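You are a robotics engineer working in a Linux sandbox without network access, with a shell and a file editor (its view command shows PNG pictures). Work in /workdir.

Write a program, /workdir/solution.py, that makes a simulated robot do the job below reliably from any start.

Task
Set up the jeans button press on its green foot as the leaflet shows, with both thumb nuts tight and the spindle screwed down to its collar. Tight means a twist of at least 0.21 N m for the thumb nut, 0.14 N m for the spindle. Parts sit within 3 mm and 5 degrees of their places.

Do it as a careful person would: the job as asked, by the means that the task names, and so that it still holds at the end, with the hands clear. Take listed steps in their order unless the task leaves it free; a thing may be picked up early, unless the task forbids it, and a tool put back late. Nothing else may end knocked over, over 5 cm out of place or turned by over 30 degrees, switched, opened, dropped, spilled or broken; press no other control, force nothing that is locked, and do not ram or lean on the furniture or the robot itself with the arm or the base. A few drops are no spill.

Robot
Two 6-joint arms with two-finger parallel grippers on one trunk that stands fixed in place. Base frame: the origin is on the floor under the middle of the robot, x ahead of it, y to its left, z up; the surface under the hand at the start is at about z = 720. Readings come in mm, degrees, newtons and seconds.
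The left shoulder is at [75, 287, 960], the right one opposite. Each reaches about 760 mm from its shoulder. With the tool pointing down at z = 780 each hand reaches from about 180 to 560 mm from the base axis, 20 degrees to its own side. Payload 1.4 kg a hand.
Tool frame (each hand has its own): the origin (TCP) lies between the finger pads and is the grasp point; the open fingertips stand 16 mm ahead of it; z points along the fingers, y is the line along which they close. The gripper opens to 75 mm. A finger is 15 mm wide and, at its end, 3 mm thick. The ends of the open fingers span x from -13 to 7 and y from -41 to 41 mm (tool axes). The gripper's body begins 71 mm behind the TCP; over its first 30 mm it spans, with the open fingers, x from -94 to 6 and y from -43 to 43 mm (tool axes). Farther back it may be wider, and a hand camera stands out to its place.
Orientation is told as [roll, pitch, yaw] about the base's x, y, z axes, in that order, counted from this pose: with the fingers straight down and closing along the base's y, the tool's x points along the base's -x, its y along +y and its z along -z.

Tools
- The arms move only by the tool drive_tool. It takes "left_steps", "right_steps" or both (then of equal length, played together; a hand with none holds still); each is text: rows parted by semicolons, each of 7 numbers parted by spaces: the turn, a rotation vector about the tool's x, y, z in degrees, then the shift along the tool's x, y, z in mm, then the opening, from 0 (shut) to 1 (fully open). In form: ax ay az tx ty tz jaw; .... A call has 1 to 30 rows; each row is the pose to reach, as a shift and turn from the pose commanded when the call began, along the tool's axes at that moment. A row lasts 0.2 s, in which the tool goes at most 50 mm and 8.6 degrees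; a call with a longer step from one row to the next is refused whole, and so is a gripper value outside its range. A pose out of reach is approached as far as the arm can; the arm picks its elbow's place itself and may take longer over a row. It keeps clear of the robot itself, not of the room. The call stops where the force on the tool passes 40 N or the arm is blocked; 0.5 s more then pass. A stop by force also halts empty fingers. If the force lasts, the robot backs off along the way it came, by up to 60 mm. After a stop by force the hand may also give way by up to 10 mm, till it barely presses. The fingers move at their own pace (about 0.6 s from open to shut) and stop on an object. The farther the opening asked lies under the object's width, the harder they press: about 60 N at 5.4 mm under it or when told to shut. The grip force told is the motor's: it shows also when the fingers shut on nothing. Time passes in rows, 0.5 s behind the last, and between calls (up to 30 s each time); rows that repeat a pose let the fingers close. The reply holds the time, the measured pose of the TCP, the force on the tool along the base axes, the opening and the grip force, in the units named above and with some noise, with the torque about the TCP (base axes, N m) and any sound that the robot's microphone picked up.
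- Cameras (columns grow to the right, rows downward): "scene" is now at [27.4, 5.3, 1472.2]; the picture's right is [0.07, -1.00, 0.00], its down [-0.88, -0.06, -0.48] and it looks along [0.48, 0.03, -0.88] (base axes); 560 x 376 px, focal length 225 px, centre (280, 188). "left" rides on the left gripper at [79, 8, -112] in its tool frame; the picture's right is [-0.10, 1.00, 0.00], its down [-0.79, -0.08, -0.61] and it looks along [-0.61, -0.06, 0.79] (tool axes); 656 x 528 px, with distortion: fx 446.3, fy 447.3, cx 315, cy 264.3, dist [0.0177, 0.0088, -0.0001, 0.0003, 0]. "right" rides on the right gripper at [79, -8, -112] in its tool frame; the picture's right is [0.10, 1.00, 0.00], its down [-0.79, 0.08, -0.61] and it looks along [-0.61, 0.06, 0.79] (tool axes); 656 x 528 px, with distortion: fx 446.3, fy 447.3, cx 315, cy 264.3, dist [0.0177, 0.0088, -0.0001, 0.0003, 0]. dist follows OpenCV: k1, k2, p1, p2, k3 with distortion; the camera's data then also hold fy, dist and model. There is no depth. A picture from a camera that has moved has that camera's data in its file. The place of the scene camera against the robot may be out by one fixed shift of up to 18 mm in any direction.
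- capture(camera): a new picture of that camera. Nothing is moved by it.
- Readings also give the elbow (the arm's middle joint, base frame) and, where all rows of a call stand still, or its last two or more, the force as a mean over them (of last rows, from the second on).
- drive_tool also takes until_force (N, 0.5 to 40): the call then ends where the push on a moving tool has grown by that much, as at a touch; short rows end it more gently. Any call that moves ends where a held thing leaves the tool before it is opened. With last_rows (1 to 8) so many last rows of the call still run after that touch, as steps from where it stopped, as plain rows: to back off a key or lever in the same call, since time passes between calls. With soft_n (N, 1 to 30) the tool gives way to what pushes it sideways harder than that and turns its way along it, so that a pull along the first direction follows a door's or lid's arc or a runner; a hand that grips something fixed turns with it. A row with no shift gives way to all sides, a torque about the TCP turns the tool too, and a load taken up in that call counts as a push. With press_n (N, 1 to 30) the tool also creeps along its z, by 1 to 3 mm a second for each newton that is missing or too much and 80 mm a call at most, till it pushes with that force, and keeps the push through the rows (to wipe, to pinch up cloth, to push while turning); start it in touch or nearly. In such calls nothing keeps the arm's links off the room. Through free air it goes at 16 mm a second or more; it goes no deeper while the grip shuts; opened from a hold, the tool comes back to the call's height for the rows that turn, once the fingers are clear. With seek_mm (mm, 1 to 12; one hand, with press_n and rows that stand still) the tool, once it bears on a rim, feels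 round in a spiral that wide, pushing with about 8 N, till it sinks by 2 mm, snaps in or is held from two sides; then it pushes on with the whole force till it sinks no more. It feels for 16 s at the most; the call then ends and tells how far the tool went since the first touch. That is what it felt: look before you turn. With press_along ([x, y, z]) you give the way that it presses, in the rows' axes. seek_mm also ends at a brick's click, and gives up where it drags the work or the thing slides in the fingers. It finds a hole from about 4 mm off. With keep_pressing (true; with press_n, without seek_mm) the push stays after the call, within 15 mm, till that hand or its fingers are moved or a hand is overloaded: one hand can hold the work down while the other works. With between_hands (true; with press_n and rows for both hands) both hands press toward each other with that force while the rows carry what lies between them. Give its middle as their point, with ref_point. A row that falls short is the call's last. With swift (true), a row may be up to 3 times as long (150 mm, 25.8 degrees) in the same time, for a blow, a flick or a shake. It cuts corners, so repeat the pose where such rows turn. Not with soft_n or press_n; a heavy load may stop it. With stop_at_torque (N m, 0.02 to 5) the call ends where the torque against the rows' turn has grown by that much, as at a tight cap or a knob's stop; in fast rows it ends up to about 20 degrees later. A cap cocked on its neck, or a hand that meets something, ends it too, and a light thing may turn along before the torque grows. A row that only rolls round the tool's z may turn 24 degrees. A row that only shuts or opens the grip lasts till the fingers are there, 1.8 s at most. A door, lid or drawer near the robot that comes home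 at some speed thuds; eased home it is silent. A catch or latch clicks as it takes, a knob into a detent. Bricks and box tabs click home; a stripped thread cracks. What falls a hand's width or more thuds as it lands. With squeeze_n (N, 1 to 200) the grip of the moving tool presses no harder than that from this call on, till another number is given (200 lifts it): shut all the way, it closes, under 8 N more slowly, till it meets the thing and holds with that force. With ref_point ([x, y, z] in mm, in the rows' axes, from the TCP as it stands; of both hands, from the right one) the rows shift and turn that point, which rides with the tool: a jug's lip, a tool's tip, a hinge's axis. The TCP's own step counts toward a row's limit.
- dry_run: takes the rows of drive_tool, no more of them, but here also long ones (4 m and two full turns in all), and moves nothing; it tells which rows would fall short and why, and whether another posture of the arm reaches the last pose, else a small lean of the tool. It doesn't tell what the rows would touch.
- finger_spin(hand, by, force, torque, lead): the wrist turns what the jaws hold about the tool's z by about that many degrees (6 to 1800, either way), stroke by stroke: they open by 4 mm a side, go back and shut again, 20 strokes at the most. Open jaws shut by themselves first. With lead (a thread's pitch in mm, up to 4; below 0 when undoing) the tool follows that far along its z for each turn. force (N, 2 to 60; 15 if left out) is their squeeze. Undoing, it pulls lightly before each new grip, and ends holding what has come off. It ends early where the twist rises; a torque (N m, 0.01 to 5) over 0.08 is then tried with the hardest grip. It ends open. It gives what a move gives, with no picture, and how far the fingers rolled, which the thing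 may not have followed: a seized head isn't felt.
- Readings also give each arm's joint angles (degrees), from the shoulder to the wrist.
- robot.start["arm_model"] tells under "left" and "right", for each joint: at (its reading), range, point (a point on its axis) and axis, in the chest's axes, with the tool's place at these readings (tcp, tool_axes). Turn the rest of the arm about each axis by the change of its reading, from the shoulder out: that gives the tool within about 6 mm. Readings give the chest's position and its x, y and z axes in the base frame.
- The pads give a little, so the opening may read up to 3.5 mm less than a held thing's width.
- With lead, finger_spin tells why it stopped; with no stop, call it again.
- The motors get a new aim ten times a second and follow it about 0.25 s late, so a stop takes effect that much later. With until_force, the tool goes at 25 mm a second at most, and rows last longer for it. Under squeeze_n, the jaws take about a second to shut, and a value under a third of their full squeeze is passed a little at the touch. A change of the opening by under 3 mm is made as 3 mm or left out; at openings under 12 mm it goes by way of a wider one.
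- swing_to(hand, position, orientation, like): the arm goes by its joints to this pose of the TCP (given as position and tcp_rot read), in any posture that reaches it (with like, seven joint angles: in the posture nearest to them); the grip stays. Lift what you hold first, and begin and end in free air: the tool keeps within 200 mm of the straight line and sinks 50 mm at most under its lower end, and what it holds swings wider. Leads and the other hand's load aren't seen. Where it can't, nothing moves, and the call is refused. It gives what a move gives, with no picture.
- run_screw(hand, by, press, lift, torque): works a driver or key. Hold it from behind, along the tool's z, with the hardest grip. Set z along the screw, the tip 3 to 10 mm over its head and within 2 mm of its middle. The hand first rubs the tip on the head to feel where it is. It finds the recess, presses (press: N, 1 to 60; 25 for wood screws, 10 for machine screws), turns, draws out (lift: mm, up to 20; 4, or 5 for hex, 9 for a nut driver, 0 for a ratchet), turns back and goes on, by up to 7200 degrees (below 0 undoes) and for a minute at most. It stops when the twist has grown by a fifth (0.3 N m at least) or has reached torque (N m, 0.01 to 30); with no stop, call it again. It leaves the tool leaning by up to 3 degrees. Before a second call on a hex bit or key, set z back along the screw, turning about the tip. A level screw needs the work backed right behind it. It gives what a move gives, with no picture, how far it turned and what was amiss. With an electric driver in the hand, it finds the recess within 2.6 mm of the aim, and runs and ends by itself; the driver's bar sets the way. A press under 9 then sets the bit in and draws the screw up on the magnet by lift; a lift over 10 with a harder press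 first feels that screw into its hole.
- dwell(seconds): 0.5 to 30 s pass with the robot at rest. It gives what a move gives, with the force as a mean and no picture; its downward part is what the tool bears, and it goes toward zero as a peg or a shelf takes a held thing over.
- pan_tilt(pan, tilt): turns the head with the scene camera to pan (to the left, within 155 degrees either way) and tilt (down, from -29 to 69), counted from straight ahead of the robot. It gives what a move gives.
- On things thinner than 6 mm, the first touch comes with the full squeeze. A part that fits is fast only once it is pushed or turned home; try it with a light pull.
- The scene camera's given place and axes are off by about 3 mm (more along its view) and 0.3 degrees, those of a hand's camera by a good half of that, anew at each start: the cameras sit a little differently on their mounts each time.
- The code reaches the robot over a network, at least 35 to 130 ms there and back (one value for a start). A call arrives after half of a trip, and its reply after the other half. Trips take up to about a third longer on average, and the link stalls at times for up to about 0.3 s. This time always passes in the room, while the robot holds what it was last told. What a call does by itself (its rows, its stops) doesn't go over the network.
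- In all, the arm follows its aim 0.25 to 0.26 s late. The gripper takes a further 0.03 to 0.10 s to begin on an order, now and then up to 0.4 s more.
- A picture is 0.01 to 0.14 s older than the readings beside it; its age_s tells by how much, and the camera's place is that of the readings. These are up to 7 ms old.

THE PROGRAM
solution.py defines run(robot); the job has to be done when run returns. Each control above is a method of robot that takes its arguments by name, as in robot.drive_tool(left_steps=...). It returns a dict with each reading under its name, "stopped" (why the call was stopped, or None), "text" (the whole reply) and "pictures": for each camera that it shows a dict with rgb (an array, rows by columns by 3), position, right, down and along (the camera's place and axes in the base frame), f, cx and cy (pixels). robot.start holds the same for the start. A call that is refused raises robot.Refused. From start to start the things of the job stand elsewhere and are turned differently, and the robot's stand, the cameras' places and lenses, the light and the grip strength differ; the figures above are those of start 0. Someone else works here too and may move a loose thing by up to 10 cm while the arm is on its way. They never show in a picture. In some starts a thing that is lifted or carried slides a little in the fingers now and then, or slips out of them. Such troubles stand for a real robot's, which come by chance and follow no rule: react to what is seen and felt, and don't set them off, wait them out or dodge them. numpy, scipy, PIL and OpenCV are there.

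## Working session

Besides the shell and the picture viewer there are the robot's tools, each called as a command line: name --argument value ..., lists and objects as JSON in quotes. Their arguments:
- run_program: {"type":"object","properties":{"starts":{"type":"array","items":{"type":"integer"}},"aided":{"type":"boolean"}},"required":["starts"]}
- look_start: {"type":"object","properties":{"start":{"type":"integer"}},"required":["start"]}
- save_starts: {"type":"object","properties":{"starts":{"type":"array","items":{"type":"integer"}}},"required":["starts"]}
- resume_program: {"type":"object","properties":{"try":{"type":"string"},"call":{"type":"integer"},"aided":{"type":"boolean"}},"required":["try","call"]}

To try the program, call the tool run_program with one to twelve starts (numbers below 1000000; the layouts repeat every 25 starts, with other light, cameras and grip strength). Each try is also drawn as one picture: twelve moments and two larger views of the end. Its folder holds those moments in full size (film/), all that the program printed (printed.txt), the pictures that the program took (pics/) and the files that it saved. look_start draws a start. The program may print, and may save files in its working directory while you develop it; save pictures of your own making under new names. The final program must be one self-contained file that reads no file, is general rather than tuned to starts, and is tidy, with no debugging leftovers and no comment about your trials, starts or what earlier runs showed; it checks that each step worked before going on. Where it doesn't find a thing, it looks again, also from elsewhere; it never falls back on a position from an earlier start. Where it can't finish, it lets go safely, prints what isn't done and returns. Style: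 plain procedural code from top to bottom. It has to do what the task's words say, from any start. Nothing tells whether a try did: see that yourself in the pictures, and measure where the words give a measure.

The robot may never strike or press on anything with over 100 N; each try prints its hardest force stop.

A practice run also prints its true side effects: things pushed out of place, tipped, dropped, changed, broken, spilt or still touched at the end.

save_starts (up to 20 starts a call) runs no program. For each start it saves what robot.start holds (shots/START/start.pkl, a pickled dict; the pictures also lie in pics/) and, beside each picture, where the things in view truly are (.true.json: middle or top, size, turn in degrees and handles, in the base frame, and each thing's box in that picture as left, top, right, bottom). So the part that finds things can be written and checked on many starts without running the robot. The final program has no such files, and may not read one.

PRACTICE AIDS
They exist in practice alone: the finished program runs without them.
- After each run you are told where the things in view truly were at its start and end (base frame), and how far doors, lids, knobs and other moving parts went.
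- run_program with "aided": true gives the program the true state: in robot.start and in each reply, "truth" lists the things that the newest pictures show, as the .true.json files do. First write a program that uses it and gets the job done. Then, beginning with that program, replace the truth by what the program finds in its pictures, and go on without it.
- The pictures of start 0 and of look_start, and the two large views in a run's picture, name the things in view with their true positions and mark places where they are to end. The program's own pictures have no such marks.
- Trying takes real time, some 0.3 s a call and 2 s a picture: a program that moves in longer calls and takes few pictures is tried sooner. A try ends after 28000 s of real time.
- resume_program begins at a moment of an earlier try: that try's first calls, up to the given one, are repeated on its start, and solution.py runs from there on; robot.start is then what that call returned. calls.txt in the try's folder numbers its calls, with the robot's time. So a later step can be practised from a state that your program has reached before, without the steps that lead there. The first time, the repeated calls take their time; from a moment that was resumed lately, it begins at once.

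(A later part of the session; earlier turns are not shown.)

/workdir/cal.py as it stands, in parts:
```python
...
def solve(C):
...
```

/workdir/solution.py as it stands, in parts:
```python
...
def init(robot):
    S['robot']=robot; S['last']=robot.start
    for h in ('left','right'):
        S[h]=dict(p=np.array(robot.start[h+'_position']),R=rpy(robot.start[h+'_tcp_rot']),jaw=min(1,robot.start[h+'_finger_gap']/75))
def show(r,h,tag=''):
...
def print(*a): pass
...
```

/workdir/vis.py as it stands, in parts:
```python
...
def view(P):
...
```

View /workdir/v/a.png

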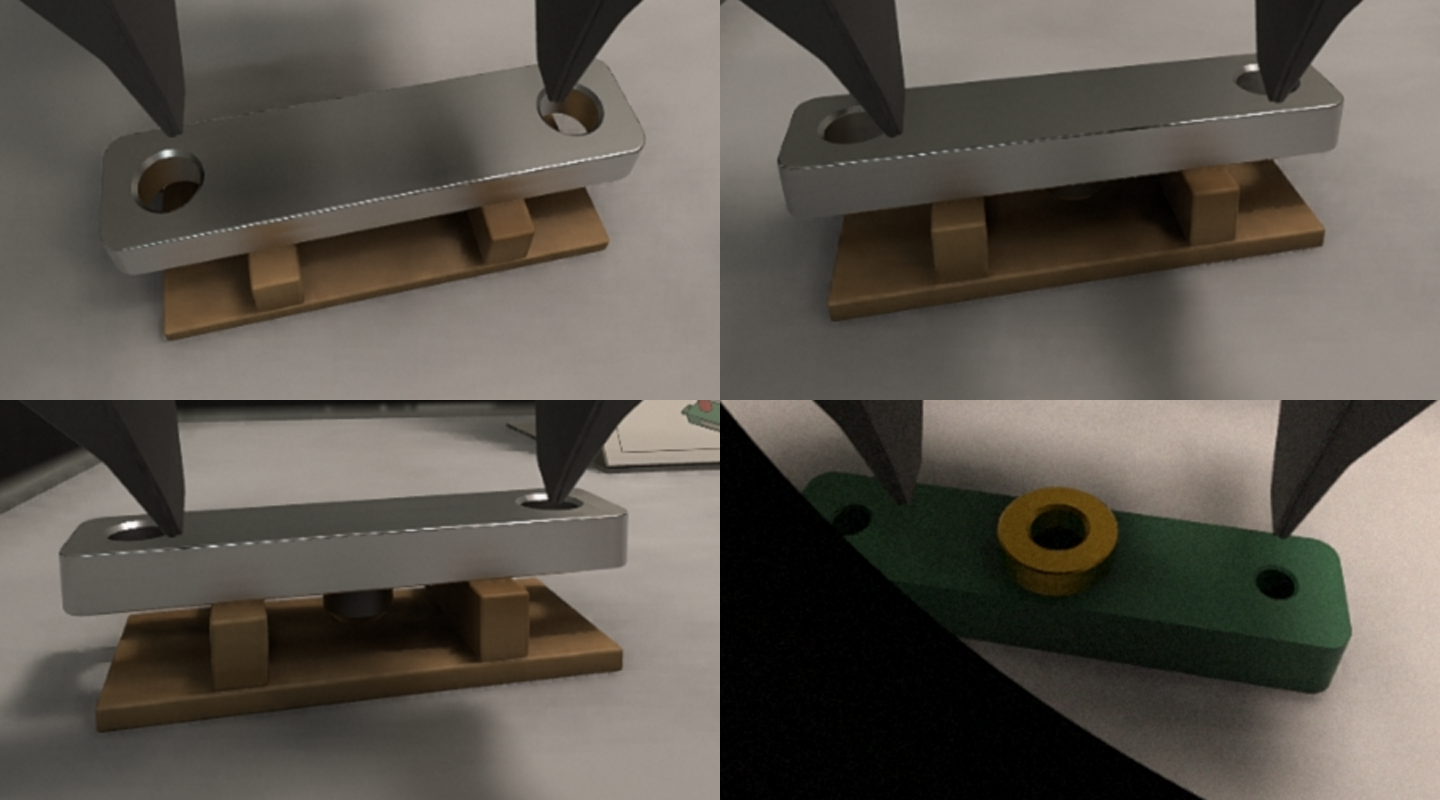

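```bash
cd /workdir && python3 -c "
import cv2,numpy as np
g=lambda n:cv2.imread(f'runs/009_start0/pics/{n}_right.png')[::-1,::-1]
ims=[(255*(g(n)/255.)**0.6).astype(np.uint8)[60:528,90:560] for n in ('005','007','010','012','015','018')]
cv2.imwrite('v/a.png',np.vstack([np.hstack(ims[:3]),np.hstack(ims[3:])]))
"; cat e6.py
```

```text
def run(robot):
    init(robot)
    Rr=ori(75,42); pr=np.array([330,-150,900.])
    move('left',[330,250,930],R0)
    move('right',pr,Rr,hold=2)
    print(ik('right',pr,Rr))
    for yaw,tilt,roll,p,j in [(0,0,0,(370,40,790),1),(0,0,0,(370,40,790),.38),(-90,0,0,(370,40,790),.38),(-90,0,0,(370,40,790),1),(70,0,0,(370,60,790),.38),(-90,65,0,(375,0,860),.38),(-90,65,0,(375,0,860),1),(0,0,0,(330,60,760),.38)]:
        p=np.array(p,float)+[0,0,75]
        R=ori(yaw,tilt); print(ik('left',p,R))
        r=move('left',p,R,j,hold=3); c=robot.capture(camera='right'); r['pictures']=c['pictures']; r.pop('truth'); LOG.append(('g','right',r))
    dump()
```

View /workdir/v/a.png

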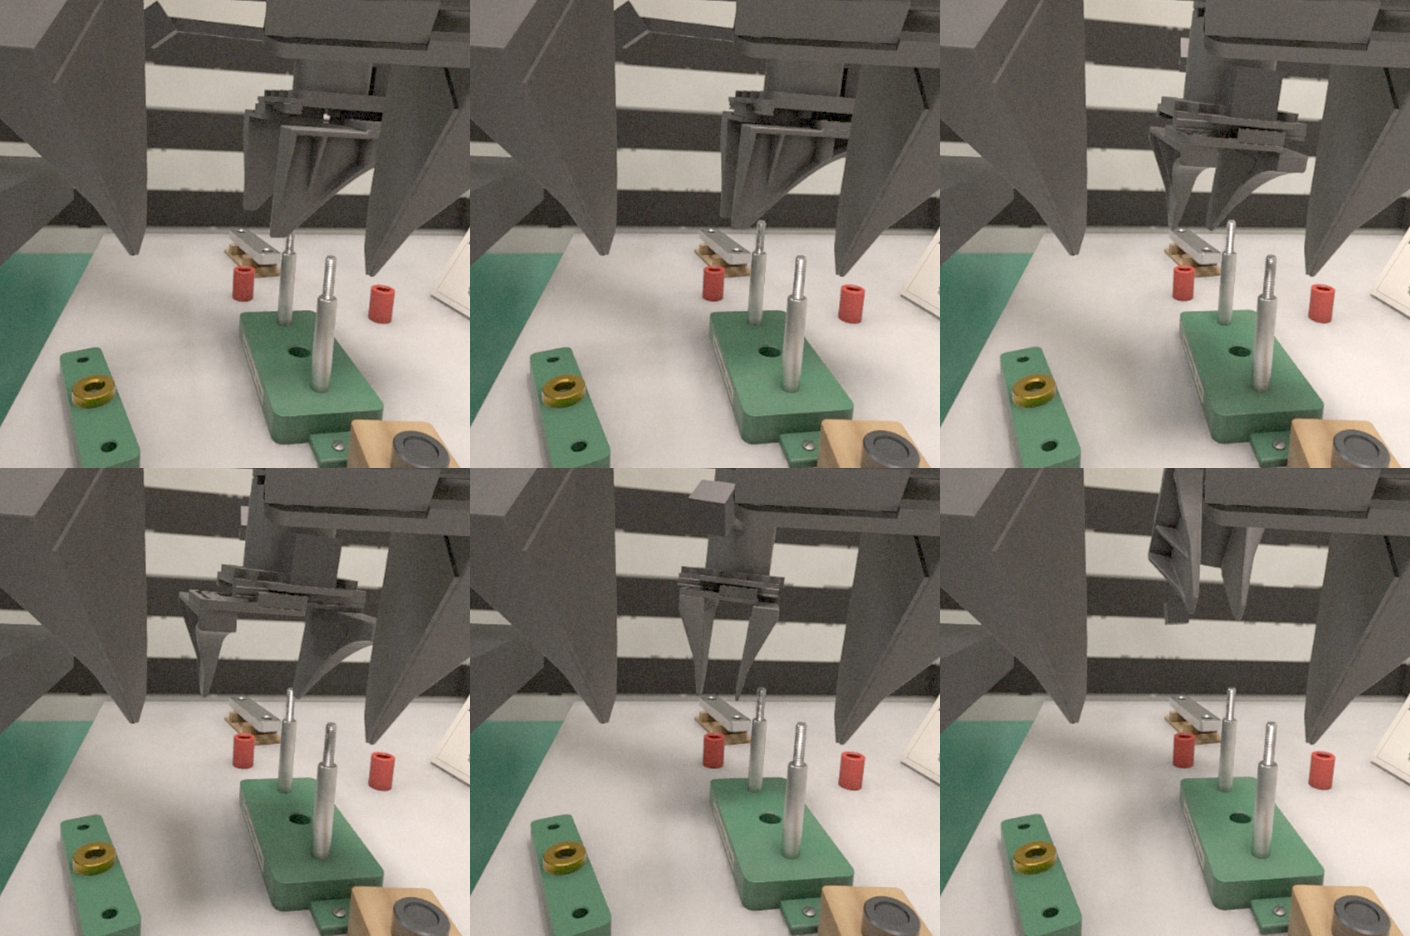

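```bash
mkdir -p /workdir/src /workdir/old && cd /workdir && mv e[1-7].py t[0-9]*.py old/ && cat > src/a_base.py <<'E'
"""Sets up the jeans button press in the leaflet's order.

The head camera finds the parts. Each hand camera is calibrated on the fixed foot and then
measures the parts on the table, in the fingers and on the press by fitting their edges.
Lengths are in mm, angles in degrees, poses are 4 x 4 matrices.
"""
import cv2
import numpy as np
from scipy.spatial.transform import Rotation

TABLE = 720.0
SIDE = {'left': 1, 'right': -1}
STATE = {}


class Trouble(Exception):
    """A step has not worked."""


# ---------------------------------------------------------------- poses

def turn(vector):
    return Rotation.from_rotvec(vector, degrees=True).as_matrix()


def about(axis, angle):
    c, s = np.cos(np.radians(angle)), np.sin(np.radians(angle))
    i, j = (axis + 1) % 3, (axis + 2) % 3
    R = np.eye(3)
    R[i, i], R[i, j], R[j, i], R[j, j] = c, -s, s, c
    return R


def pose(R, p):
    T = np.eye(4)
    T[:3, :3], T[:3, 3] = R, p
    return T


def flat(x=0.0, y=0.0, z=0.0, yaw=0.0):
    return pose(about(2, yaw), [x, y, z])


def inv(T):
    return pose(T[:3, :3].T, -T[:3, :3].T @ T[:3, 3])


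def apply(T, points):
    return np.asarray(points, float) @ T[:3, :3].T + T[:3, 3]


def twist(x):
    return pose(turn(x[3:]), x[:3])


def untwist(T):
    return np.r_[T[:3, 3], Rotation.from_matrix(T[:3, :3]).as_rotvec(degrees=True)]


def yaw_of(T):
    return np.degrees(np.arctan2(-T[0, 1], T[1, 1]))


def lean_of(T):
    return np.degrees(np.arccos(np.clip(T[2, 2], -1, 1)))


def wrap(angle, period=360):
    return (angle + period / 2) % period - period / 2


def apart(A, B):
    return np.hypot(*(A[:2, 3] - B[:2, 3]))


# ---------------------------------------------------------------- the arms

DOWN = np.diag([-1.0, 1.0, -1.0])
WRIST_TO_TCP = np.array([44.0, 0.0, 166.3])
UPPER_ARM = 264.0
FOREARM = np.array([245.0, 0.0, 60.0])
WRIST_LINK = 74.0
JOINT_LOW = np.array([-140, -60, 24, -80, -80, -112])
JOINT_HIGH = np.array([140, 110, 168, 80, 80, 112])


def arm_base(hand):
    return np.array([60.0, 300.0 * SIDE[hand], 960.0])


def heading(hand, point):
    way = point[:2] - arm_base(hand)[:2]
    return np.degrees(np.arctan2(way[1], way[0]))


def aim(yaw, tilt):
    """The tool's axes with the fingers pointing down and leaning by tilt toward yaw."""
    return about(2, yaw) @ about(1, -tilt) @ DOWN


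def chain(hand, q):
    """The tool's pose, and each joint's axis and a point on it."""
    R1 = about(2, q[0])
    shoulder = arm_base(hand) + R1 @ [20, 0, 0]
    elbow = shoulder + R1 @ about(1, q[1]) @ [0, 0, UPPER_ARM]
    knuckle = elbow + R1 @ about(1, q[1] + q[2] - 90) @ FOREARM
    R4 = R1 @ about(1, q[1] + q[2] + q[3] - 180)
    wrist = knuckle - R4[:, 2] * WRIST_LINK
    R5 = R4 @ about(0, q[4])
    R = R5 @ about(2, q[5]) @ DOWN
    axes = np.array([R1[:, 2], R1[:, 1], R1[:, 1], R1[:, 1], R4[:, 0], R5[:, 2]])
    points = np.array([arm_base(hand), shoulder, elbow, knuckle, wrist, wrist])
    return pose(R, wrist + R @ WRIST_TO_TCP), axes, points


def joints(hand, T):
    """The joint angles for a tool pose, elbow up. Out of reach, the elbow is straight."""
    wrist = T[:3, 3] - T[:3, :3] @ WRIST_TO_TCP - arm_base(hand)
    q0 = np.degrees(np.arctan2(wrist[1], wrist[0]))
    M = about(2, -q0) @ T[:3, :3] @ DOWN
    pitch = np.arctan2(M[0, 2], M[2, 2])
    out = np.hypot(wrist[0], wrist[1]) + WRIST_LINK * np.sin(pitch) - 20
    up = wrist[2] + WRIST_LINK * np.cos(pitch)
    length = np.linalg.norm(FOREARM)
    bend = np.arccos(np.clip((out ** 2 + up ** 2 - UPPER_ARM ** 2 - length ** 2) / (2 * UPPER_ARM * length), -1, 1))
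    q1 = np.arctan2(out, up) - np.arctan2(length * np.sin(bend), UPPER_ARM + length * np.cos(bend))
    q2 = bend + np.arctan2(FOREARM[2], FOREARM[0])
    roll = np.arcsin(np.clip(-M[1, 2], -1, 1))
    return np.r_[q0, np.degrees([q1, q2, pitch + np.pi - q1 - q2, roll, np.arctan2(M[1, 0], M[1, 1])])]


def room(hand, T):
    """How many degrees the tightest joint has to spare at this true tool pose."""
    q = joints(hand, T) - STATE['errors'][OFFSETS[hand]]
    if joints(hand, T)[2] < 15:
        return -20.0
    return min((q - JOINT_LOW).min(), (JOINT_HIGH - q).min())

E
cat > src/b_models.py <<'E'

# ---------------------------------------------------------------- shapes of the parts

def prism(x, half_x, half_y, radius, z0, z1, colour, kind='solid', lobes=0.0):
    """An upright prism with rounded corners. Its kind is 'solid', 'hole' or 'cover' (edges unused)."""
    core = np.array([half_x - radius, half_y - radius], float)
    count = int(np.clip(round(radius * 1.1), 2, 18))
    bow = (np.arange(count) + 0.5) / count * np.pi / 2
    bow = np.c_[np.cos(bow), np.sin(bow)]
    rim, out = [], []
    for quarter in range(4):
        a, b = core if quarter % 2 == 0 else core[::-1]
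        n = int(round(b / 1.6))
        side = np.c_[np.full(n, a + radius), ((np.arange(n) + 0.5) / max(n, 1) * 2 - 1) * b]
        R = about(2, 90 * quarter)[:2, :2]
        rim.append(np.r_[side, [a, b] + radius * bow] @ R.T)
        out.append(np.r_[np.tile([1.0, 0.0], (n, 1)), bow] @ R.T)
    rim, out = np.vstack(rim), np.vstack(out)
    if lobes:
        rim = rim - out * lobes * (1 - np.cos(6 * np.arctan2(rim[:, 1:], rim[:, :1]))) / 2
        out = (np.roll(rim, -1, 0) - np.roll(rim, 1, 0))[:, ::-1] * [1, -1]
        out /= np.linalg.norm(out, axis=1, keepdims=True)
    return dict(at=np.array([x, 0.0]), core=core, radius=radius, z=(z0, z1), colour=colour, kind=kind,
                rim=rim + [x, 0], out=out, lobes=lobes)


def rod(x, radius, z0, z1, colour, kind='solid', lobes=0.0):
    return prism(x, radius, radius, radius, z0, z1, colour, kind, lobes)


def moved(model, x, z):
    return [dict(p, at=p['at'] + [x, 0], rim=p['rim'] + [x, 0], z=(p['z'][0] + z, p['z'][1] + z)) for p in model]


POST_X, FOOT_TOP, POST_TOP, STUD_TOP = 52.0, 22.0, 92.0, 120.0
DIE_X, SPINDLE_X, BLOCK_TOP, COLLAR_Z, REST_TOP = -45.0, 40.0, 36.0, 48.0, 22.0
MODELS = {
    'foot': [prism(0, 79.8, 39.85, 8.1, 0.6, 21.7, 'green'), prism(0, 103.6, 15.6, 2, 0.6, 6.3, 'green'),
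             rod(0, 9.4, 0, 21.7, 'black', 'hole')]
            + [rod(s * POST_X, 6.95, 21.7, 91.2, 'steel') for s in (-1, 1)]
            + [rod(s * POST_X, 3.9, 91.2, 119.6, 'steel') for s in (-1, 1)],
    'die': [rod(0, 13.8, 0.3, 13.8, 'black'), rod(0, 7.9, -13, 0, 'black')],
    'sleeve': [rod(0, 12.85, 0.4, 35.7, 'red'), rod(0, 7.8, 0, 35.7, 'black', 'hole')],
    'plate': [prism(0, 67.8, 15.85, 5.3, 0.3, 13.7, 'steel'), rod(0, 9, -12, 0, 'black', 'cover')]
             + [rod(s * POST_X, 8.5, 0, 13.7, 'steel', 'hole') for s in (-1, 1)],
    'bridge': [prism(0, 67.8, 15.85, 6.2, 0.4, 15.7, 'green'), rod(0, 11, 15.7, 22.5, 'brass', 'cover'),
               rod(0, 13.9, 22.5, 25.8, 'brass'), rod(0, 7, 0, 25.8, 'black', 'hole')]
              + [rod(s * POST_X, 5, 0, 15.7, 'black', 'hole') for s in (-1, 1)],
    'nut': [rod(0, 13.8, 1, 15.7, 'brass'), rod(0, 4.3, 0, 15.7, 'black', 'hole')],
    'spindle': [rod(0, 5.7, -44, 0, 'steel'), rod(0, 10.9, 0.2, 5.8, 'steel'), rod(0, 7, 5.8, 23, 'steel'),
                rod(0, 24.8, 23.3, 38.7, 'black', lobes=5)],
    'block': [prism(0, 84.8, 24.8, 3.9, 0.5, 35.7, 'wood')],
    'rest': [prism(0, 59.8, 24.8, 1, 0.3, 4.8, 'wood')] + [prism(s * 30, 6, 22, 1, 4.8, 22, 'wood') for s in (-1, 1)],
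    'tray': [prism(0, 80, 80, 8, 0, 35, 'steel')],
}
MODELS['block with spindle'] = MODELS['block'] + moved(MODELS['spindle'], SPINDLE_X, COLLAR_Z)
MODELS['full block'] = MODELS['block with spindle'] + moved(MODELS['die'][:1], DIE_X, BLOCK_TOP)
MODELS['plate on rest'] = MODELS['rest'] + moved(MODELS['plate'], 0, REST_TOP)

# Top and side colours, in a picture where the table is 170.
PAINT = {'green': ((58, 104, 76), (40, 76, 54)), 'red': ((140, 42, 42), (112, 26, 26)),
         'brass': ((185, 138, 50), (135, 98, 36)), 'wood': ((165, 122, 78), (122, 86, 52)),
         'steel': ((108, 108, 110), (100, 100, 100)), 'black': ((56, 56, 58), (36, 36, 38))}

E
cat > src/c_vision.py <<'E'

# ---------------------------------------------------------------- pictures

FINGER_FRONT = np.array([(7, 0, -70), (7, 0, 12), (4, 0, 16), (4, 3, 16), (7, 3.5, 12), (7, 4.7, 2),
                         (7, 8, -15), (7, 11, -22), (7, 18, -36), (7, 36, -70)], float)
FINGER_PAD = np.array([(7, 0, -70), (7, 0, 12), (4, 0, 16), (-4, 0, 16), (-7, 0, 13.5), (-22.5, 0, -5),
                       (-76, 0, -70)], float)
FACES = np.r_[[(np.cos(a), np.sin(a), 0) for a in np.arange(24) * np.pi / 12], [(0, 0, 1), (0, 0, -1)]]
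FAR_RIM, NEAR_RIM, BOTTOM_RIM, OUTLINE, HOLE_RIM = range(5)
EDGE_WEIGHT = np.array([1, 0.6, 0.7, 1, 0.8])


def ramp(x, zero, one):
    return np.clip((x - zero) / (one - zero), 0, 1)


def camera_pose(picture):
    U, _, V = np.linalg.svd(np.array([picture['right'], picture['down'], picture['along']]).T)
    return pose(U @ V, picture['position'])


def prepare(picture):
    """A view: the picture balanced on the table's white, its colour maps and its lens."""
    rgb = cv2.GaussianBlur(picture['rgb'].astype(np.float32), (0, 0), 0.7)
    pixels = rgb[::4, ::4].reshape(-1, 3)
    top = pixels.max(1)
    pale = (pixels.min(1) > 0.7 * top) & (top > 70) & (top < 250)
    white = np.median(pixels[pale], 0) if pale.sum() > 200 else np.full(3, 170.0)
    rgb = rgb * (170 / white).astype(np.float32)
    r, g, b = cv2.split(cv2.GaussianBlur(rgb, (0, 0), 0.6))
    level = np.maximum(np.maximum(r, g), b) + 10
    warm = ramp((r - b) / level, 0.18, 0.35) * ramp(g / (r + 1), 0.42, 0.55)
    tint = dict(green=ramp((g - np.maximum(r, 0.85 * b)) / level, 0.07, 0.25), brass=warm, wood=warm,
                red=ramp((r - 1.6 * np.maximum(g, b)) / level, 0.1, 0.35), dark=ramp(level, 200, 20),
                black=ramp(level, 110, 70) * ramp(np.abs(r - g) + np.abs(g - b), 30, 15))
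    tint['steel'] = 1 - np.clip(tint['green'] + tint['red'] + warm, 0, 1)
    return dict(rgb=rgb, tint=tint, hidden=np.zeros(r.shape, np.uint8), camera=camera_pose(picture),
                f=np.array([picture['f'], picture.get('fy', picture['f'])]),
                centre=np.array([picture['cx'], picture['cy']]), dist=np.array(picture.get('dist', np.zeros(5)), float))


def project(view, points):
    """Pixels of points given in the camera's frame."""
    x = points[:, :2] / np.maximum(points[:, 2:], 5)
    r2 = np.minimum((x * x).sum(1, keepdims=True), 2)
    k1, k2, p1, p2, k3 = view['dist']
    x = x * (1 + r2 * (k1 + r2 * (k2 + r2 * k3))) + 2 * x[:, :1] * x[:, 1:] * [p1, p2] + (r2 + 2 * x * x) * [p2, p1]
    return x * view['f'] + view['centre']


def onto_level(view, pixel, z):
    """Where the ray through a pixel meets the height z."""
    x = np.asarray(pixel, float)
    guess = (x - view['centre']) / view['f']
    for _ in range(3):
        guess = guess + (x - project(view, np.array([[*guess * 100, 100]]))[0]) / view['f']
    ray, eye = view['camera'][:3, :3] @ [*guess, 1], view['camera'][:3, 3]
    return eye + ray * (z - eye[2]) / min(ray[2], -0.05)


def fill(image, pixels, value=1):
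    cv2.fillPoly(image, [np.round(np.clip(pixels, -5000, 5000) * 16).astype(np.int32)], value, shift=4)


def finger_mask(view, mount, gap):
    """The part of a hand camera's picture that the gripper covers."""
    mask = np.zeros_like(view['hidden'])
    for side in (-1, 1):
        for face in (FINGER_FRONT, FINGER_PAD):
            fill(mask, project(view, apply(inv(mount), (face + [0, gap / 2, 0]) * [1, side, 1])))
    a, b = project(view, apply(inv(mount), [(-35, -60, -48), (-35, 60, -48)]))
    way = (b - a) / np.linalg.norm(b - a) * 1000
    fill(mask, np.array([a - way, b + way, b + way + [0, 2000], a - way + [0, 2000]]))
    return mask


def outlines(view, model, T):
    """For each prism from the lowest up: itself, the pixels of its top rim and those of its outline."""
    for p in sorted(model, key=lambda p: (p['z'][1], p['kind'] == 'hole')):
        low, top = (project(view, apply(T, np.c_[p['rim'], np.full(len(p['rim']), z)])) for z in p['z'])
        both = top if p['kind'] == 'hole' else np.r_[low, top]
        yield p, top, cv2.convexHull(both.astype(np.float32))[:, 0]


def silhouette(view, model, place):
    mask = np.zeros_like(view['hidden'])
    for _, _, outline in outlines(view, model, inv(view['camera']) @ place):
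        fill(mask, outline)
    return mask


def grown(mask, pixels):
    return cv2.dilate(mask, cv2.getStructuringElement(cv2.MORPH_ELLIPSE, (2 * pixels + 1, 2 * pixels + 1)))


def features(rgb):
    """Colour and darkness, all zero on the bare table."""
    r, g, b = cv2.split(rgb)
    total = r + g + b + 45
    return cv2.merge([3 * (r - g) / total, 2 * (g - b) / total, 0.7 * np.clip(1 - total / 555, 0, 1)])


def search(view, model, place, span, yaws=(0,), shrink=2):
    """Slides a painted model over the picture. Returns the best likeness (1 is perfect) and that place."""
    best = (0.0, place)
    if 'features' not in view:
        seen = (view['hidden'] == 0).astype(np.float32)
        view['features'] = np.dstack([features(view['rgb']) * seen[..., None], seen])
    height, width = view['hidden'].shape
    for yaw in yaws:
        turned = place @ flat(yaw=yaw)
        T = inv(view['camera']) @ turned
        shapes = list(outlines(view, model, T))
        pixels = np.vstack([outline for _, _, outline in shapes])
        band = 3 * shrink
        low = np.maximum(np.floor(pixels.min(0)) - band, -span).astype(int)
        size = (np.minimum(pixels.max(0) + band, [width + span, height + span]) - low).astype(int) // shrink + 1
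        if T[2, 3] < 40 or size.min() < 4:
            continue
        canvas = np.full((3 * size[1], 3 * size[0], 4), (170, 170, 170, 0), np.float32)
        for p, top, outline in shapes:
            for face, colour in zip((outline, top), PAINT[p['colour']][::-1]):
                fill(canvas, (face - low + 0.5) * 3 / shrink - 0.5, (*colour, 1))
        canvas = cv2.GaussianBlur(cv2.resize(canvas, tuple(size), interpolation=cv2.INTER_AREA), (0, 0), 1.0 / shrink)
        wanted = features(canvas[..., :3].copy())
        near = grown((canvas[..., 3] > 0.3).astype(np.uint8), 3).astype(np.float32)
        steps = span // shrink
        corner = np.float32([[1, 0, steps * shrink - low[0]], [0, 1, steps * shrink - low[1]]])
        patch = cv2.warpAffine(view['features'], corner, tuple((size + 2 * steps) * shrink))
        patch = cv2.resize(patch, tuple(size + 2 * steps), interpolation=cv2.INTER_AREA)
        there, energy = patch[..., :3].copy(), (wanted ** 2).sum(2)
        likeness = 2 * cv2.matchTemplate(there, wanted, cv2.TM_CCORR) / (
            cv2.matchTemplate((there ** 2).sum(2), near, cv2.TM_CCORR)
            + cv2.matchTemplate(0.15 + 0.85 * patch[..., 3], energy, cv2.TM_CCORR) + 1e-3)
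        row, column = np.unravel_index(likeness.argmax(), likeness.shape)
        if likeness[row, column] > best[0]:
            middle = apply(turned, [0, 0, np.mean(model[0]['z'])])
            pixel = project(view, apply(inv(view['camera']), [middle]))[0] + (np.array([column, row]) - steps) * shrink
            best = (float(likeness[row, column]), flat(*(onto_level(view, pixel, middle[2]) - middle)) @ turned)
    return best


def edges(model, eye):
    """Points on the edges that show from eye, with their tangents, outward ways, prisms and roles."""
    found = []

    def add(points, tangent, outward, index, role):
        n = len(points)
        found.append(np.c_[points, np.broadcast_to(tangent, (n, 3)), np.broadcast_to(outward, (n, 3)),
                           np.full(n, index), np.broadcast_to(role, n)])

    for index, p in enumerate(model):
        z0, z1 = p['z']
        rim = np.c_[p['rim'], np.full(len(p['rim']), z1)]
        out = np.c_[p['out'], np.zeros(len(rim))]
        along = np.cross([0, 0, 1], out)
        facing = ((eye - rim) * out).sum(1) > 0
        if p['kind'] == 'hole':
            add(rim, along, -out, index, HOLE_RIM)
        if p['kind'] != 'solid':
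            continue
        add(rim, along, out, index, np.where(facing, NEAR_RIM, FAR_RIM))
        add(rim[facing] - [0, 0, z1 - z0], along[facing], out[facing], index, BOTTOM_RIM)
        middle = p['at'] - eye[:2]
        if p['lobes'] or np.linalg.norm(np.maximum(np.abs(middle) - p['core'], 0)) < p['radius'] + 1:
            continue
        corners = middle + p['core'] * [(1, 1), (-1, 1), (-1, -1), (1, -1)]
        ahead = np.arctan2(middle[1], middle[0])
        bearing = wrap(np.arctan2(corners[:, 1], corners[:, 0]) - ahead, 2 * np.pi)
        half = np.arcsin(np.minimum(p['radius'] / np.hypot(*corners.T), 1))
        count = max(2, int((z1 - z0) / 2))
        heights = z0 + (z1 - z0) * (np.arange(count) + 0.5) / count
        for side in (-1, 1):
            k = np.argmax(side * bearing + half)
            angle = ahead + bearing[k] + side * (half[k] + np.pi / 2)
            way = np.array([np.cos(angle), np.sin(angle), 0])
            line = np.c_[np.tile(eye[:2] + corners[k] + p['radius'] * way[:2], (count, 1)), heights]
            add(line, [0, 0, 1], way, index, OUTLINE)
    found = np.vstack(found)
    start, way = found[:, :3] @ FACES.T, (eye - found[:, :3]) @ FACES.T
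    way[np.abs(way) < 1e-9] = 1e-9
    shows = np.ones(len(found), bool)
    for index, p in enumerate(model):
        if p['kind'] != 'hole':
            sides = FACES[:24, :2] @ p['at'] + np.abs(FACES[:24, :2]) @ p['core'] + p['radius']
            t = (np.r_[sides, p['z'][1] - 0.2, -p['z'][0] - 0.2] - start) / way
            misses = np.where(way < 0, t, 0).max(1).clip(0) >= np.where(way > 0, t, 1).min(1)
            shows &= misses | (found[:, 9] == index)
    found = found[shows]
    return found[:, :3], found[:, 3:6], found[:, 6:9], found[:, 9].astype(int), found[:, 10].astype(int)


def sample(image, pixels):
    return cv2.remap(image, pixels.astype(np.float32), None, cv2.INTER_LINEAR, borderMode=cv2.BORDER_REPLICATE)


def match_edges(view, model, T, reach, hidden):
    """Looks across each edge of the model for the picture's edge, up to reach pixels away."""
    points, tangents, outward, index, role = edges(model, inv(T)[:3, 3])
    pixels = project(view, apply(T, points))
    shows = ((pixels > 4) & (pixels < np.array(hidden.shape[::-1]) - 5)).all(1)
    shows[shows] = hidden[tuple(np.round(pixels[shows, ::-1]).astype(int).T)] == 0
    if shows.sum() < 8:
        return None
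    points, tangents, outward, index, role, pixels = (a[shows] for a in (points, tangents, outward, index, role, pixels))
    along = project(view, apply(T, points + 0.2 * tangents)) - pixels
    along /= np.linalg.norm(along, axis=1, keepdims=True) + 1e-9
    normal = np.c_[-along[:, 1], along[:, 0]]
    normal[((project(view, apply(T, points + 0.2 * outward)) - pixels) * normal).sum(1) < 0] *= -1
    steps = np.arange(-2 * reach - 6, 2 * reach + 7) * 0.5
    grid = pixels[:, None] + steps[None, :, None] * normal[:, None]
    profile = sum(sample(view['rgb'], grid + k * along[:, None]) for k in (-1.2, 0, 1.2)) / 3
    slope = np.linalg.norm(profile[:, 7:-5] - profile[:, 5:-7], axis=2)
    contrast = slope / ((profile[:, 7:-5] + profile[:, 5:-7]).mean(2) / 2 + 30)
    likely = np.ones_like(slope)
    for i in np.unique(index):
        p, mine = model[i], index == i
        dark_hole = p['kind'] == 'hole' and p['colour'] == 'black'
        tint = sample(view['tint']['dark' if dark_hole else p['colour']], grid[mine])
        inside, outside = tint[:, 1:-11], tint[:, 11:-1]
        if dark_hole:
            likely[mine] = np.clip(0.15 + 4 * (outside - inside), 0.1, 1)
        elif p['colour'] == 'steel':
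            likely[mine] = np.clip(0.6 + inside - outside, 0.1, 1)
        else:
            likely[mine] = np.where(role[mine, None] == NEAR_RIM, 0.7 * np.minimum(inside, outside),
                                    np.clip(1.75 * inside - 1.5 * outside, 0, 1))
    peak = np.zeros_like(slope, bool)
    peak[:, 1:-1] = (slope[:, 1:-1] >= slope[:, :-2]) & (slope[:, 1:-1] > slope[:, 2:])
    steps = steps[6:-6]
    score = peak * likely * contrast / (contrast + 0.12) * np.exp(-0.5 * (steps / (0.8 * reach)) ** 2)
    score *= sample(hidden, grid[:, 6:-6]) == 0
    rows, best = np.arange(len(score)), score.argmax(1).clip(1, len(steps) - 2)
    before, at, after = (slope[rows, best + k] for k in (-1, 0, 1))
    shift = steps[best] + 0.25 * np.clip((before - after) / np.minimum(before - 2 * at + after, -1e-6), -1, 1)
    weight = np.where(score[rows, best] > 0.08, np.minimum(score[rows, best] / 0.5, 1), 0) * EDGE_WEIGHT[role]
    return dict(points=points, normal=normal, pixels=pixels + shift[:, None] * normal, weight=weight, index=index)


def edge_errors(view, T, match):
    """How far each matched edge lies from the model's, and how that changes with the model's pose."""
    points = apply(T, match['points'])
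    scaled = match['normal'] * view['f']
    z = points[:, 2:]
    slope = np.c_[scaled / z, -(scaled * points[:, :2]).sum(1, keepdims=True) / z ** 2] @ T[:3, :3]
    errors = ((match['pixels'] - project(view, points)) * match['normal']).sum(1)
    return errors, np.c_[slope, np.radians(np.cross(match['points'], slope))]


def fit(view, model, expected, sigma, start=None, reaches=(10, 6, 4, 3, 2), hidden=None):
    """The place at which the model's edges lie on the picture's. Sigma tells how sure the expected place is."""
    hidden = view['hidden'] if hidden is None else hidden
    prior = np.diag(1 / np.square(np.array(sigma, float)))
    T0 = inv(view['camera']) @ expected
    T = T0 if start is None else inv(view['camera']) @ start
    for reach in reaches:
        match = match_edges(view, model, T, reach, hidden)
        if match is None:
            return dict(place=expected, good=0, share=0.0)
        for scale in (0.6, 0.35, 0.25):
            errors, J = edge_errors(view, T, match)
            weight = match['weight'] / (1 + (errors / max(scale * reach, 0.5)) ** 2) ** 2 / max(1, 0.1 * reach ** 2)
            info = J.T @ (J * weight[:, None])
            T = T @ twist(np.linalg.solve(info + prior, J.T @ (weight * errors) - prior @ untwist(inv(T0) @ T)))
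    good = (np.abs(edge_errors(view, T, match)[0]) < 1) & (match['weight'] > 0)
    view.setdefault('drawn', []).append((T, match, good))  #D
    return dict(place=view['camera'] @ T, info=info, good=int(good.sum()), share=good.mean())

E
cat > src/d_survey.py <<'E'

# ---------------------------------------------------------------- finding things with the head camera

def blobs(view):
    """The coloured patches within the arms' range: their colour, middle and area in square mm."""
    tint = view['tint']
    red = tint['red'] > 0.3
    for colour, mask in (('green', tint['green'] > 0.4), ('red', red),
                         ('warm', (tint['wood'] > 0.3) & (grown(red.astype(np.uint8), 2) == 0))):
        closed = cv2.morphologyEx(mask.astype(np.uint8), cv2.MORPH_CLOSE, np.ones((3, 3), np.uint8))
        _, _, stats, middles = cv2.connectedComponentsWithStats(closed)
        for area, pixel in zip(stats[1:, 4], middles[1:]):
            middle = onto_level(view, pixel, TABLE + 15)
            scale = np.linalg.norm(middle - view['camera'][:3, 3]) / view['f'][0]
            if middle[0] > 150 and min(np.hypot(*(middle - arm_base(hand))[:2]) for hand in SIDE) < 860:
                yield colour, middle, area * scale ** 2


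# What a patch may be: name, colour, least and most area, turn after which it looks the same.
SIGHTS = [('foot', 'green', 6000, 26000, 180), ('bridge', 'green', 1200, 9000, 180), ('sleeve', 'red', 150, 2600, 0),
          ('nut', 'warm', 150, 2200, 0), ('full block', 'warm', 3500, 18000, 360),
          ('plate on rest', 'warm', 250, 6000, 180)]


def sightings(view):
    """What the head camera sees, the best likeness first: (likeness, name, place)."""
    seen = []
    for colour, middle, area in blobs(view):
        for name, wanted, least, most, period in SIGHTS:
            if colour != wanted or not least < area < most:
                continue
            likeness, place = search(view, MODELS[name], flat(*middle[:2], TABLE), 12 if period else 3,
                                     range(0, max(period, 1), 15), 1)
            if period and likeness > 0.5:
                likeness, place = search(view, MODELS[name], place, 2, range(-9, 10, 3), 1)
            seen.append((likeness, name, place))
    kept = []
    for sight in sorted(seen, key=lambda s: -s[0]):
        if sight[0] > 0.55 and all(apart(sight[2], other[2]) > 24 for other in kept):
            kept.append(sight)
    return kept

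E
cat > build.py <<'E'
import glob,sys,re
def source(final=False,extra=()):
    fs=sorted(glob.glob('/workdir/src/[a-y]_*.py')); t=''.join(open(f).read() for f in fs)
    if final: t=''.join(l for l in t.splitlines(True) if not l.rstrip().endswith('#D'))
    else: t+=open('/workdir/src/z_debug.py').read()+''.join(open(e).read() for e in extra)
    return t
if __name__=='__main__':
    final='final' in sys.argv; t=source(final,[a for a in sys.argv[1:] if a!='final'])
    open('/workdir/solution.py','w').write(t); open('/workdir/dev.py','w').write(source()); compile(t,'s','exec'); print(len(t.splitlines()),'lines')
E
cat > src/z_debug.py <<'E'

import pickle, time
np.set_printoptions(precision=1, suppress=True, linewidth=220)
def drawn(view, scale=1, last=9):
    im=np.clip(view['rgb'][:,:,::-1],0,255).astype(np.uint8); im=cv2.resize(im,None,fx=scale,fy=scale,interpolation=cv2.INTER_CUBIC)
    cs,_=cv2.findContours(cv2.resize(view['hidden'],None,fx=scale,fy=scale),cv2.RETR_LIST,cv2.CHAIN_APPROX_NONE); cv2.drawContours(im,cs,-1,(255,128,0),1)
    for T,M,good in view.get('drawn',[])[-last:]:
        uv=(project(view,apply(T,M['points']))+.5)*scale-.5
        for p,g in zip(uv,good): cv2.circle(im,tuple(int(round(x)) for x in p),1,(0,255,255) if g else (255,0,255),-1)
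    return im[::-1,::-1].copy()
E
python3 build.py; cat > t_scene.py <<'E'
from dev import *
N={'sleeve':'spring sleeve','nut':'thumb nut','full block':'die block','plate on rest':'punch plate','bridge':'bridge','foot':'x'}
for s in range(12):
    L=pickle.load(open(f'runs/006_start{s}/log.pkl','rb')); r=L[1][2]; V=prepare(r['pictures']['scene']); t=time.time(); S=sightings(V); out=[]
    for l,n,T in S:
        c=[t for t in r['truth'] if t['name']==N[n] and np.hypot(*(T[:2,3]-t['centre'][:2]))<35]
        if c: out.append('%s %.2f d%s'%(n[:6],l,(T[:2,3]-c[0]['centre'][:2]).round())+('' if n in('nut','sleeve') else ' a%.0f'%wrap(yaw_of(T)-c[0]['yaw'],360 if 'bl' in n else 180)))
        else: out.append('**%s %.2f %s %.0f'%(n[:6],l,T[:2,3].round(),yaw_of(T)))
    print(s,'%.1fs'%(time.time()-t),' | '.join(out))
E
python3 t_scene.py
```

```text
522 lines
0 0.7s **full b 0.92 [ 436. -153.] -96 | **foot 0.92 [423.  41.] 90 | plate  0.91 d[ 3. -8.] a1 | sleeve 0.91 d[ 7. -8.] | nut 0.90 d[  7. -10.] | nut 0.88 d[  7. -12.] | sleeve 0.88 d[10. -8.] | bridge 0.81 d[ 3. -9.] a0 | **full b 0.73 [ 364. -905.] 90 | **bridge 0.72 [ 732. -148.] 102 | **sleeve 0.67 [ 446. -694.] -0 | **bridge 0.59 [ 443. -647.] -3 | **plate  0.59 [ 428. -241.] 54 | **nut 0.58 [ 727. -703.] -0 | **plate  0.58 [ 437. -729.] 51
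1 0.9s bridge 0.96 d[ 4. 14.] a1 | **full b 0.94 [ 557. -135.] -108 | **foot 0.94 [473. 112.] 90 | sleeve 0.93 d[ 9. 14.] | nut 0.92 d[ 5. 12.] | plate  0.91 d[ 6. 12.] a0 | nut 0.89 d[ 6. 12.] | sleeve 0.86 d[ 9. 13.] | **bridge 0.73 [714. -87.] 90 | **foot 0.72 [225. 458.] 96 | **full b 0.69 [ 208. -612.] -90 | **sleeve 0.64 [ 524. -608.] -0 | **plate  0.62 [ 546. -629.] -6 | **plate  0.61 [228. 303.] 90 | **bridge 0.59 [ 454. -575.] 27 | **full b 0.59 [191. 308.] -132 | **nut 0.56 [ 772. -620.] -0
2 0.8s bridge 0.96 d[-6. 10.] a0 | **foot 0.95 [412.  58.] 90 | **full b 0.94 [ 475. -118.] -111 | nut 0.91 d[-5.  6.] | plate  0.91 d[-7.  9.] a2 | nut 0.91 d[-6.  7.] | sleeve 0.90 d[-4. 12.] | **nut 0.87 [ 852. -613.] -0 | sleeve 0.83 d[-5.  9.] | **bridge 0.74 [ 734. -114.] 96 | **full b 0.70 [ 351. -884.] 99 | **sleeve 0.67 [ 417. -682.] -0 | **plate  0.65 [ 904. -634.] 150 | **bridge 0.61 [ 416. -637.] 3 | **nut 0.61 [ 712. -687.] -0
3 1.0s bridge 0.96 d[-2. 10.] a1 | sleeve 0.93 d[ 6. 11.] | **foot 0.93 [518.  59.] 90 | full b 0.93 d[-0.  6.] a-0 | sleeve 0.90 d[ 1. 10.] | plate  0.90 d[-0. 11.] a-2 | nut 0.85 d[3. 8.] | **foot 0.82 [229. 407.] 75 | nut 0.76 d[-2.  8.] | **full b 0.72 [ 227. -587.] 105 | **bridge 0.70 [ 844. -134.] 102 | **bridge 0.68 [242. 312.] 141 | **sleeve 0.66 [ 521. -700.] -0 | **full b 0.64 [ 428. -829.] 72 | **plate  0.58 [ 564. -704.] 18 | **nut 0.58 [ 826. -690.] -0
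4 1.2s **foot 0.94 [470. 158.] 90 | **full b 0.93 [456. -79.] -81 | nut 0.92 d[5. 9.] | bridge 0.91 d[ 3. 10.] a-1 | sleeve 0.89 d[11. 11.] | nut 0.88 d[4. 9.] | sleeve 0.87 d[ 5. 10.] | plate  0.87 d[ 3. 10.] a-2 | **foot 0.75 [229. 495.] 90 | **full b 0.72 [ 409. -772.] 90 | **bridge 0.70 [765.  86.] 105 | **full b 0.70 [ 214. -577.] 105 | **bridge 0.65 [ 455. -531.] 36 | **sleeve 0.65 [ 491. -562.] -0 | **nut 0.61 [510. 301.] -0 | **plate  0.60 [227. 337.] 90 | **full b 0.59 [185. 345.] -132 | **nut 0.56 [ 773. -576.] -0 | **plate  0.55 [ 498. -586.] 36
5 0.6s bridge 0.97 d[15. -4.] a2 | **foot 0.93 [488. -51.] 45 | nut 0.93 d[15. -4.] | full b 0.93 d[12. -6.] a-1 | plate  0.92 d[12. -4.] a-2 | sleeve 0.91 d[15. -3.] | nut 0.90 d[14. -5.] | sleeve 0.86 d[14. -5.] | **bridge 0.73 [ 599. -377.] 45 | **nut 0.59 [638.  75.] -0 | **plate  0.59 [ 547. -286.] 6 | **plate  0.58 [ 321. -826.] 18 | **plate  0.58 [337. 149.] 39 | **plate  0.57 [ 675. -604.] 48
6 1.0s bridge 0.96 d[-1. -4.] a-1 | **foot 0.94 [516.  48.] 90 | full b 0.93 d[-3. -1.] a-0 | sleeve 0.90 d[ 1. -2.] | plate  0.90 d[-4. -0.] a-1 | nut 0.89 d[-0. -4.] | nut 0.87 d[-1. -3.] | sleeve 0.86 d[ 4. -2.] | **foot 0.83 [233. 397.] 72 | **full b 0.73 [ 230. -583.] 105 | **full b 0.70 [ 415. -883.] 102 | **bridge 0.70 [ 833. -122.] 96 | **sleeve 0.66 [ 514. -703.] -0 | **full b 0.62 [259. 293.] -120 | **nut 0.62 [ 817. -687.] -0 | **bridge 0.61 [ 493. -626.] -3 | **plate  0.58 [ 551. -712.] 18
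7 1.0s bridge 0.96 d[-6.  3.] a0 | **foot 0.94 [412.  54.] 90 | **full b 0.94 [519. -92.] -111 | nut 0.93 d[-6.  3.] | nut 0.92 d[-5.  2.] | sleeve 0.90 d[-5.  6.] | sleeve 0.90 d[-4.  5.] | plate  0.90 d[-9.  6.] a1 | **nut 0.84 [ 850. -613.] -0 | **full b 0.79 [ 373. -872.] -54 | **plate  0.73 [ 344. -844.] 150 | **bridge 0.72 [ 683. -115.] 93 | **sleeve 0.68 [ 419. -683.] -0 | **plate  0.64 [ 903. -637.] 153 | **nut 0.63 [ 888. -209.] -0 | **plate  0.62 [ 168. -531.] 90 | **bridge 0.60 [ 418. -636.] 9 | **nut 0.57 [ 711. -687.] -0
8 0.8s bridge 0.95 d[-7.  7.] a-1 | nut 0.92 d[-5.  8.] | full b 0.91 d[-8.  9.] a-1 | plate  0.91 d[-4.  8.] a0 | **foot 0.90 [411.  58.] 90 | nut 0.90 d[-7.  9.] | sleeve 0.89 d[-4.  9.] | sleeve 0.86 d[-5. 10.] | **nut 0.82 [ 843. -602.] -0 | **full b 0.76 [ 369. -863.] -60 | **bridge 0.71 [677. -80.] 93 | **sleeve 0.69 [ 408. -675.] -0 | **plate  0.65 [ 181. -537.] 96 | **plate  0.64 [ 896. -622.] 150 | **bridge 0.60 [ 404. -629.] 9 | **nut 0.60 [458. 301.] -0 | **nut 0.56 [ 705. -674.] -0 | **nut 0.56 [ 176. -568.] -0 | **plate  0.55 [ 418. -698.] 60
9 0.9s bridge 0.96 d[ 0. 12.] a1 | **foot 0.95 [521.  61.] 90 | full b 0.95 d[4. 7.] a1 | nut 0.91 d[3. 9.] | plate  0.90 d[-3. 13.] a0 | sleeve 0.88 d[ 3. 11.] | sleeve 0.88 d[ 2. 12.] | nut 0.87 d[ 4. 12.] | **foot 0.82 [231. 410.] 72 | **full b 0.75 [ 231. -581.] 108 | **bridge 0.73 [ 803. -132.] 87 | **bridge 0.68 [244. 318.] 141 | **sleeve 0.67 [ 529. -698.] -0 | **nut 0.63 [ 826. -677.] -0 | **plate  0.57 [ 565. -703.] 21 | **plate  0.56 [ 439. -132.] 114
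10 1.0s bridge 0.94 d[-9. -4.] a1 | **foot 0.91 [512.  48.] 90 | sleeve 0.90 d[-5. -1.] | full b 0.90 d[-5. -2.] a2 | plate  0.88 d[-9. -3.] a1 | sleeve 0.86 d[-2. -3.] | nut 0.84 d[-5. -4.] | nut 0.83 d[-6. -2.] | **foot 0.83 [227. 392.] 69 | **full b 0.74 [ 243. -649.] 105 | **bridge 0.69 [ 822. -178.] 102 | **plate  0.66 [ 550. -247.] 120 | **full b 0.66 [ 418. -828.] 90 | **sleeve 0.65 [ 510. -716.] -0 | **nut 0.62 [ 812. -685.] -0 | **bridge 0.62 [ 485. -638.] 9 | **plate  0.61 [ 555. -728.] 9 | **full b 0.58 [250. 287.] -117
11 0.9s bridge 0.97 d[-13.   1.] a2 | **foot 0.92 [505. 101.] 90 | **full b 0.92 [595. -90.] -102 | plate  0.89 d[-16.   2.] a-2 | sleeve 0.88 d[-8.  8.] | nut 0.87 d[-12.   3.] | sleeve 0.87 d[-11.   4.] | nut 0.87 d[-12.   2.] | **full b 0.72 [ 241. -622.] 105 | **bridge 0.71 [757.  96.] 90 | **bridge 0.70 [233. 341.] 141 | **full b 0.66 [ 404. -807.] 81 | **sleeve 0.66 [ 541. -622.] -0 | **plate  0.62 [ 560. -642.] -0 | **bridge 0.62 [ 493. -587.] 27 | **plate  0.61 [ 786. -621.] 147 | **nut 0.57 [ 808. -632.] -0
```

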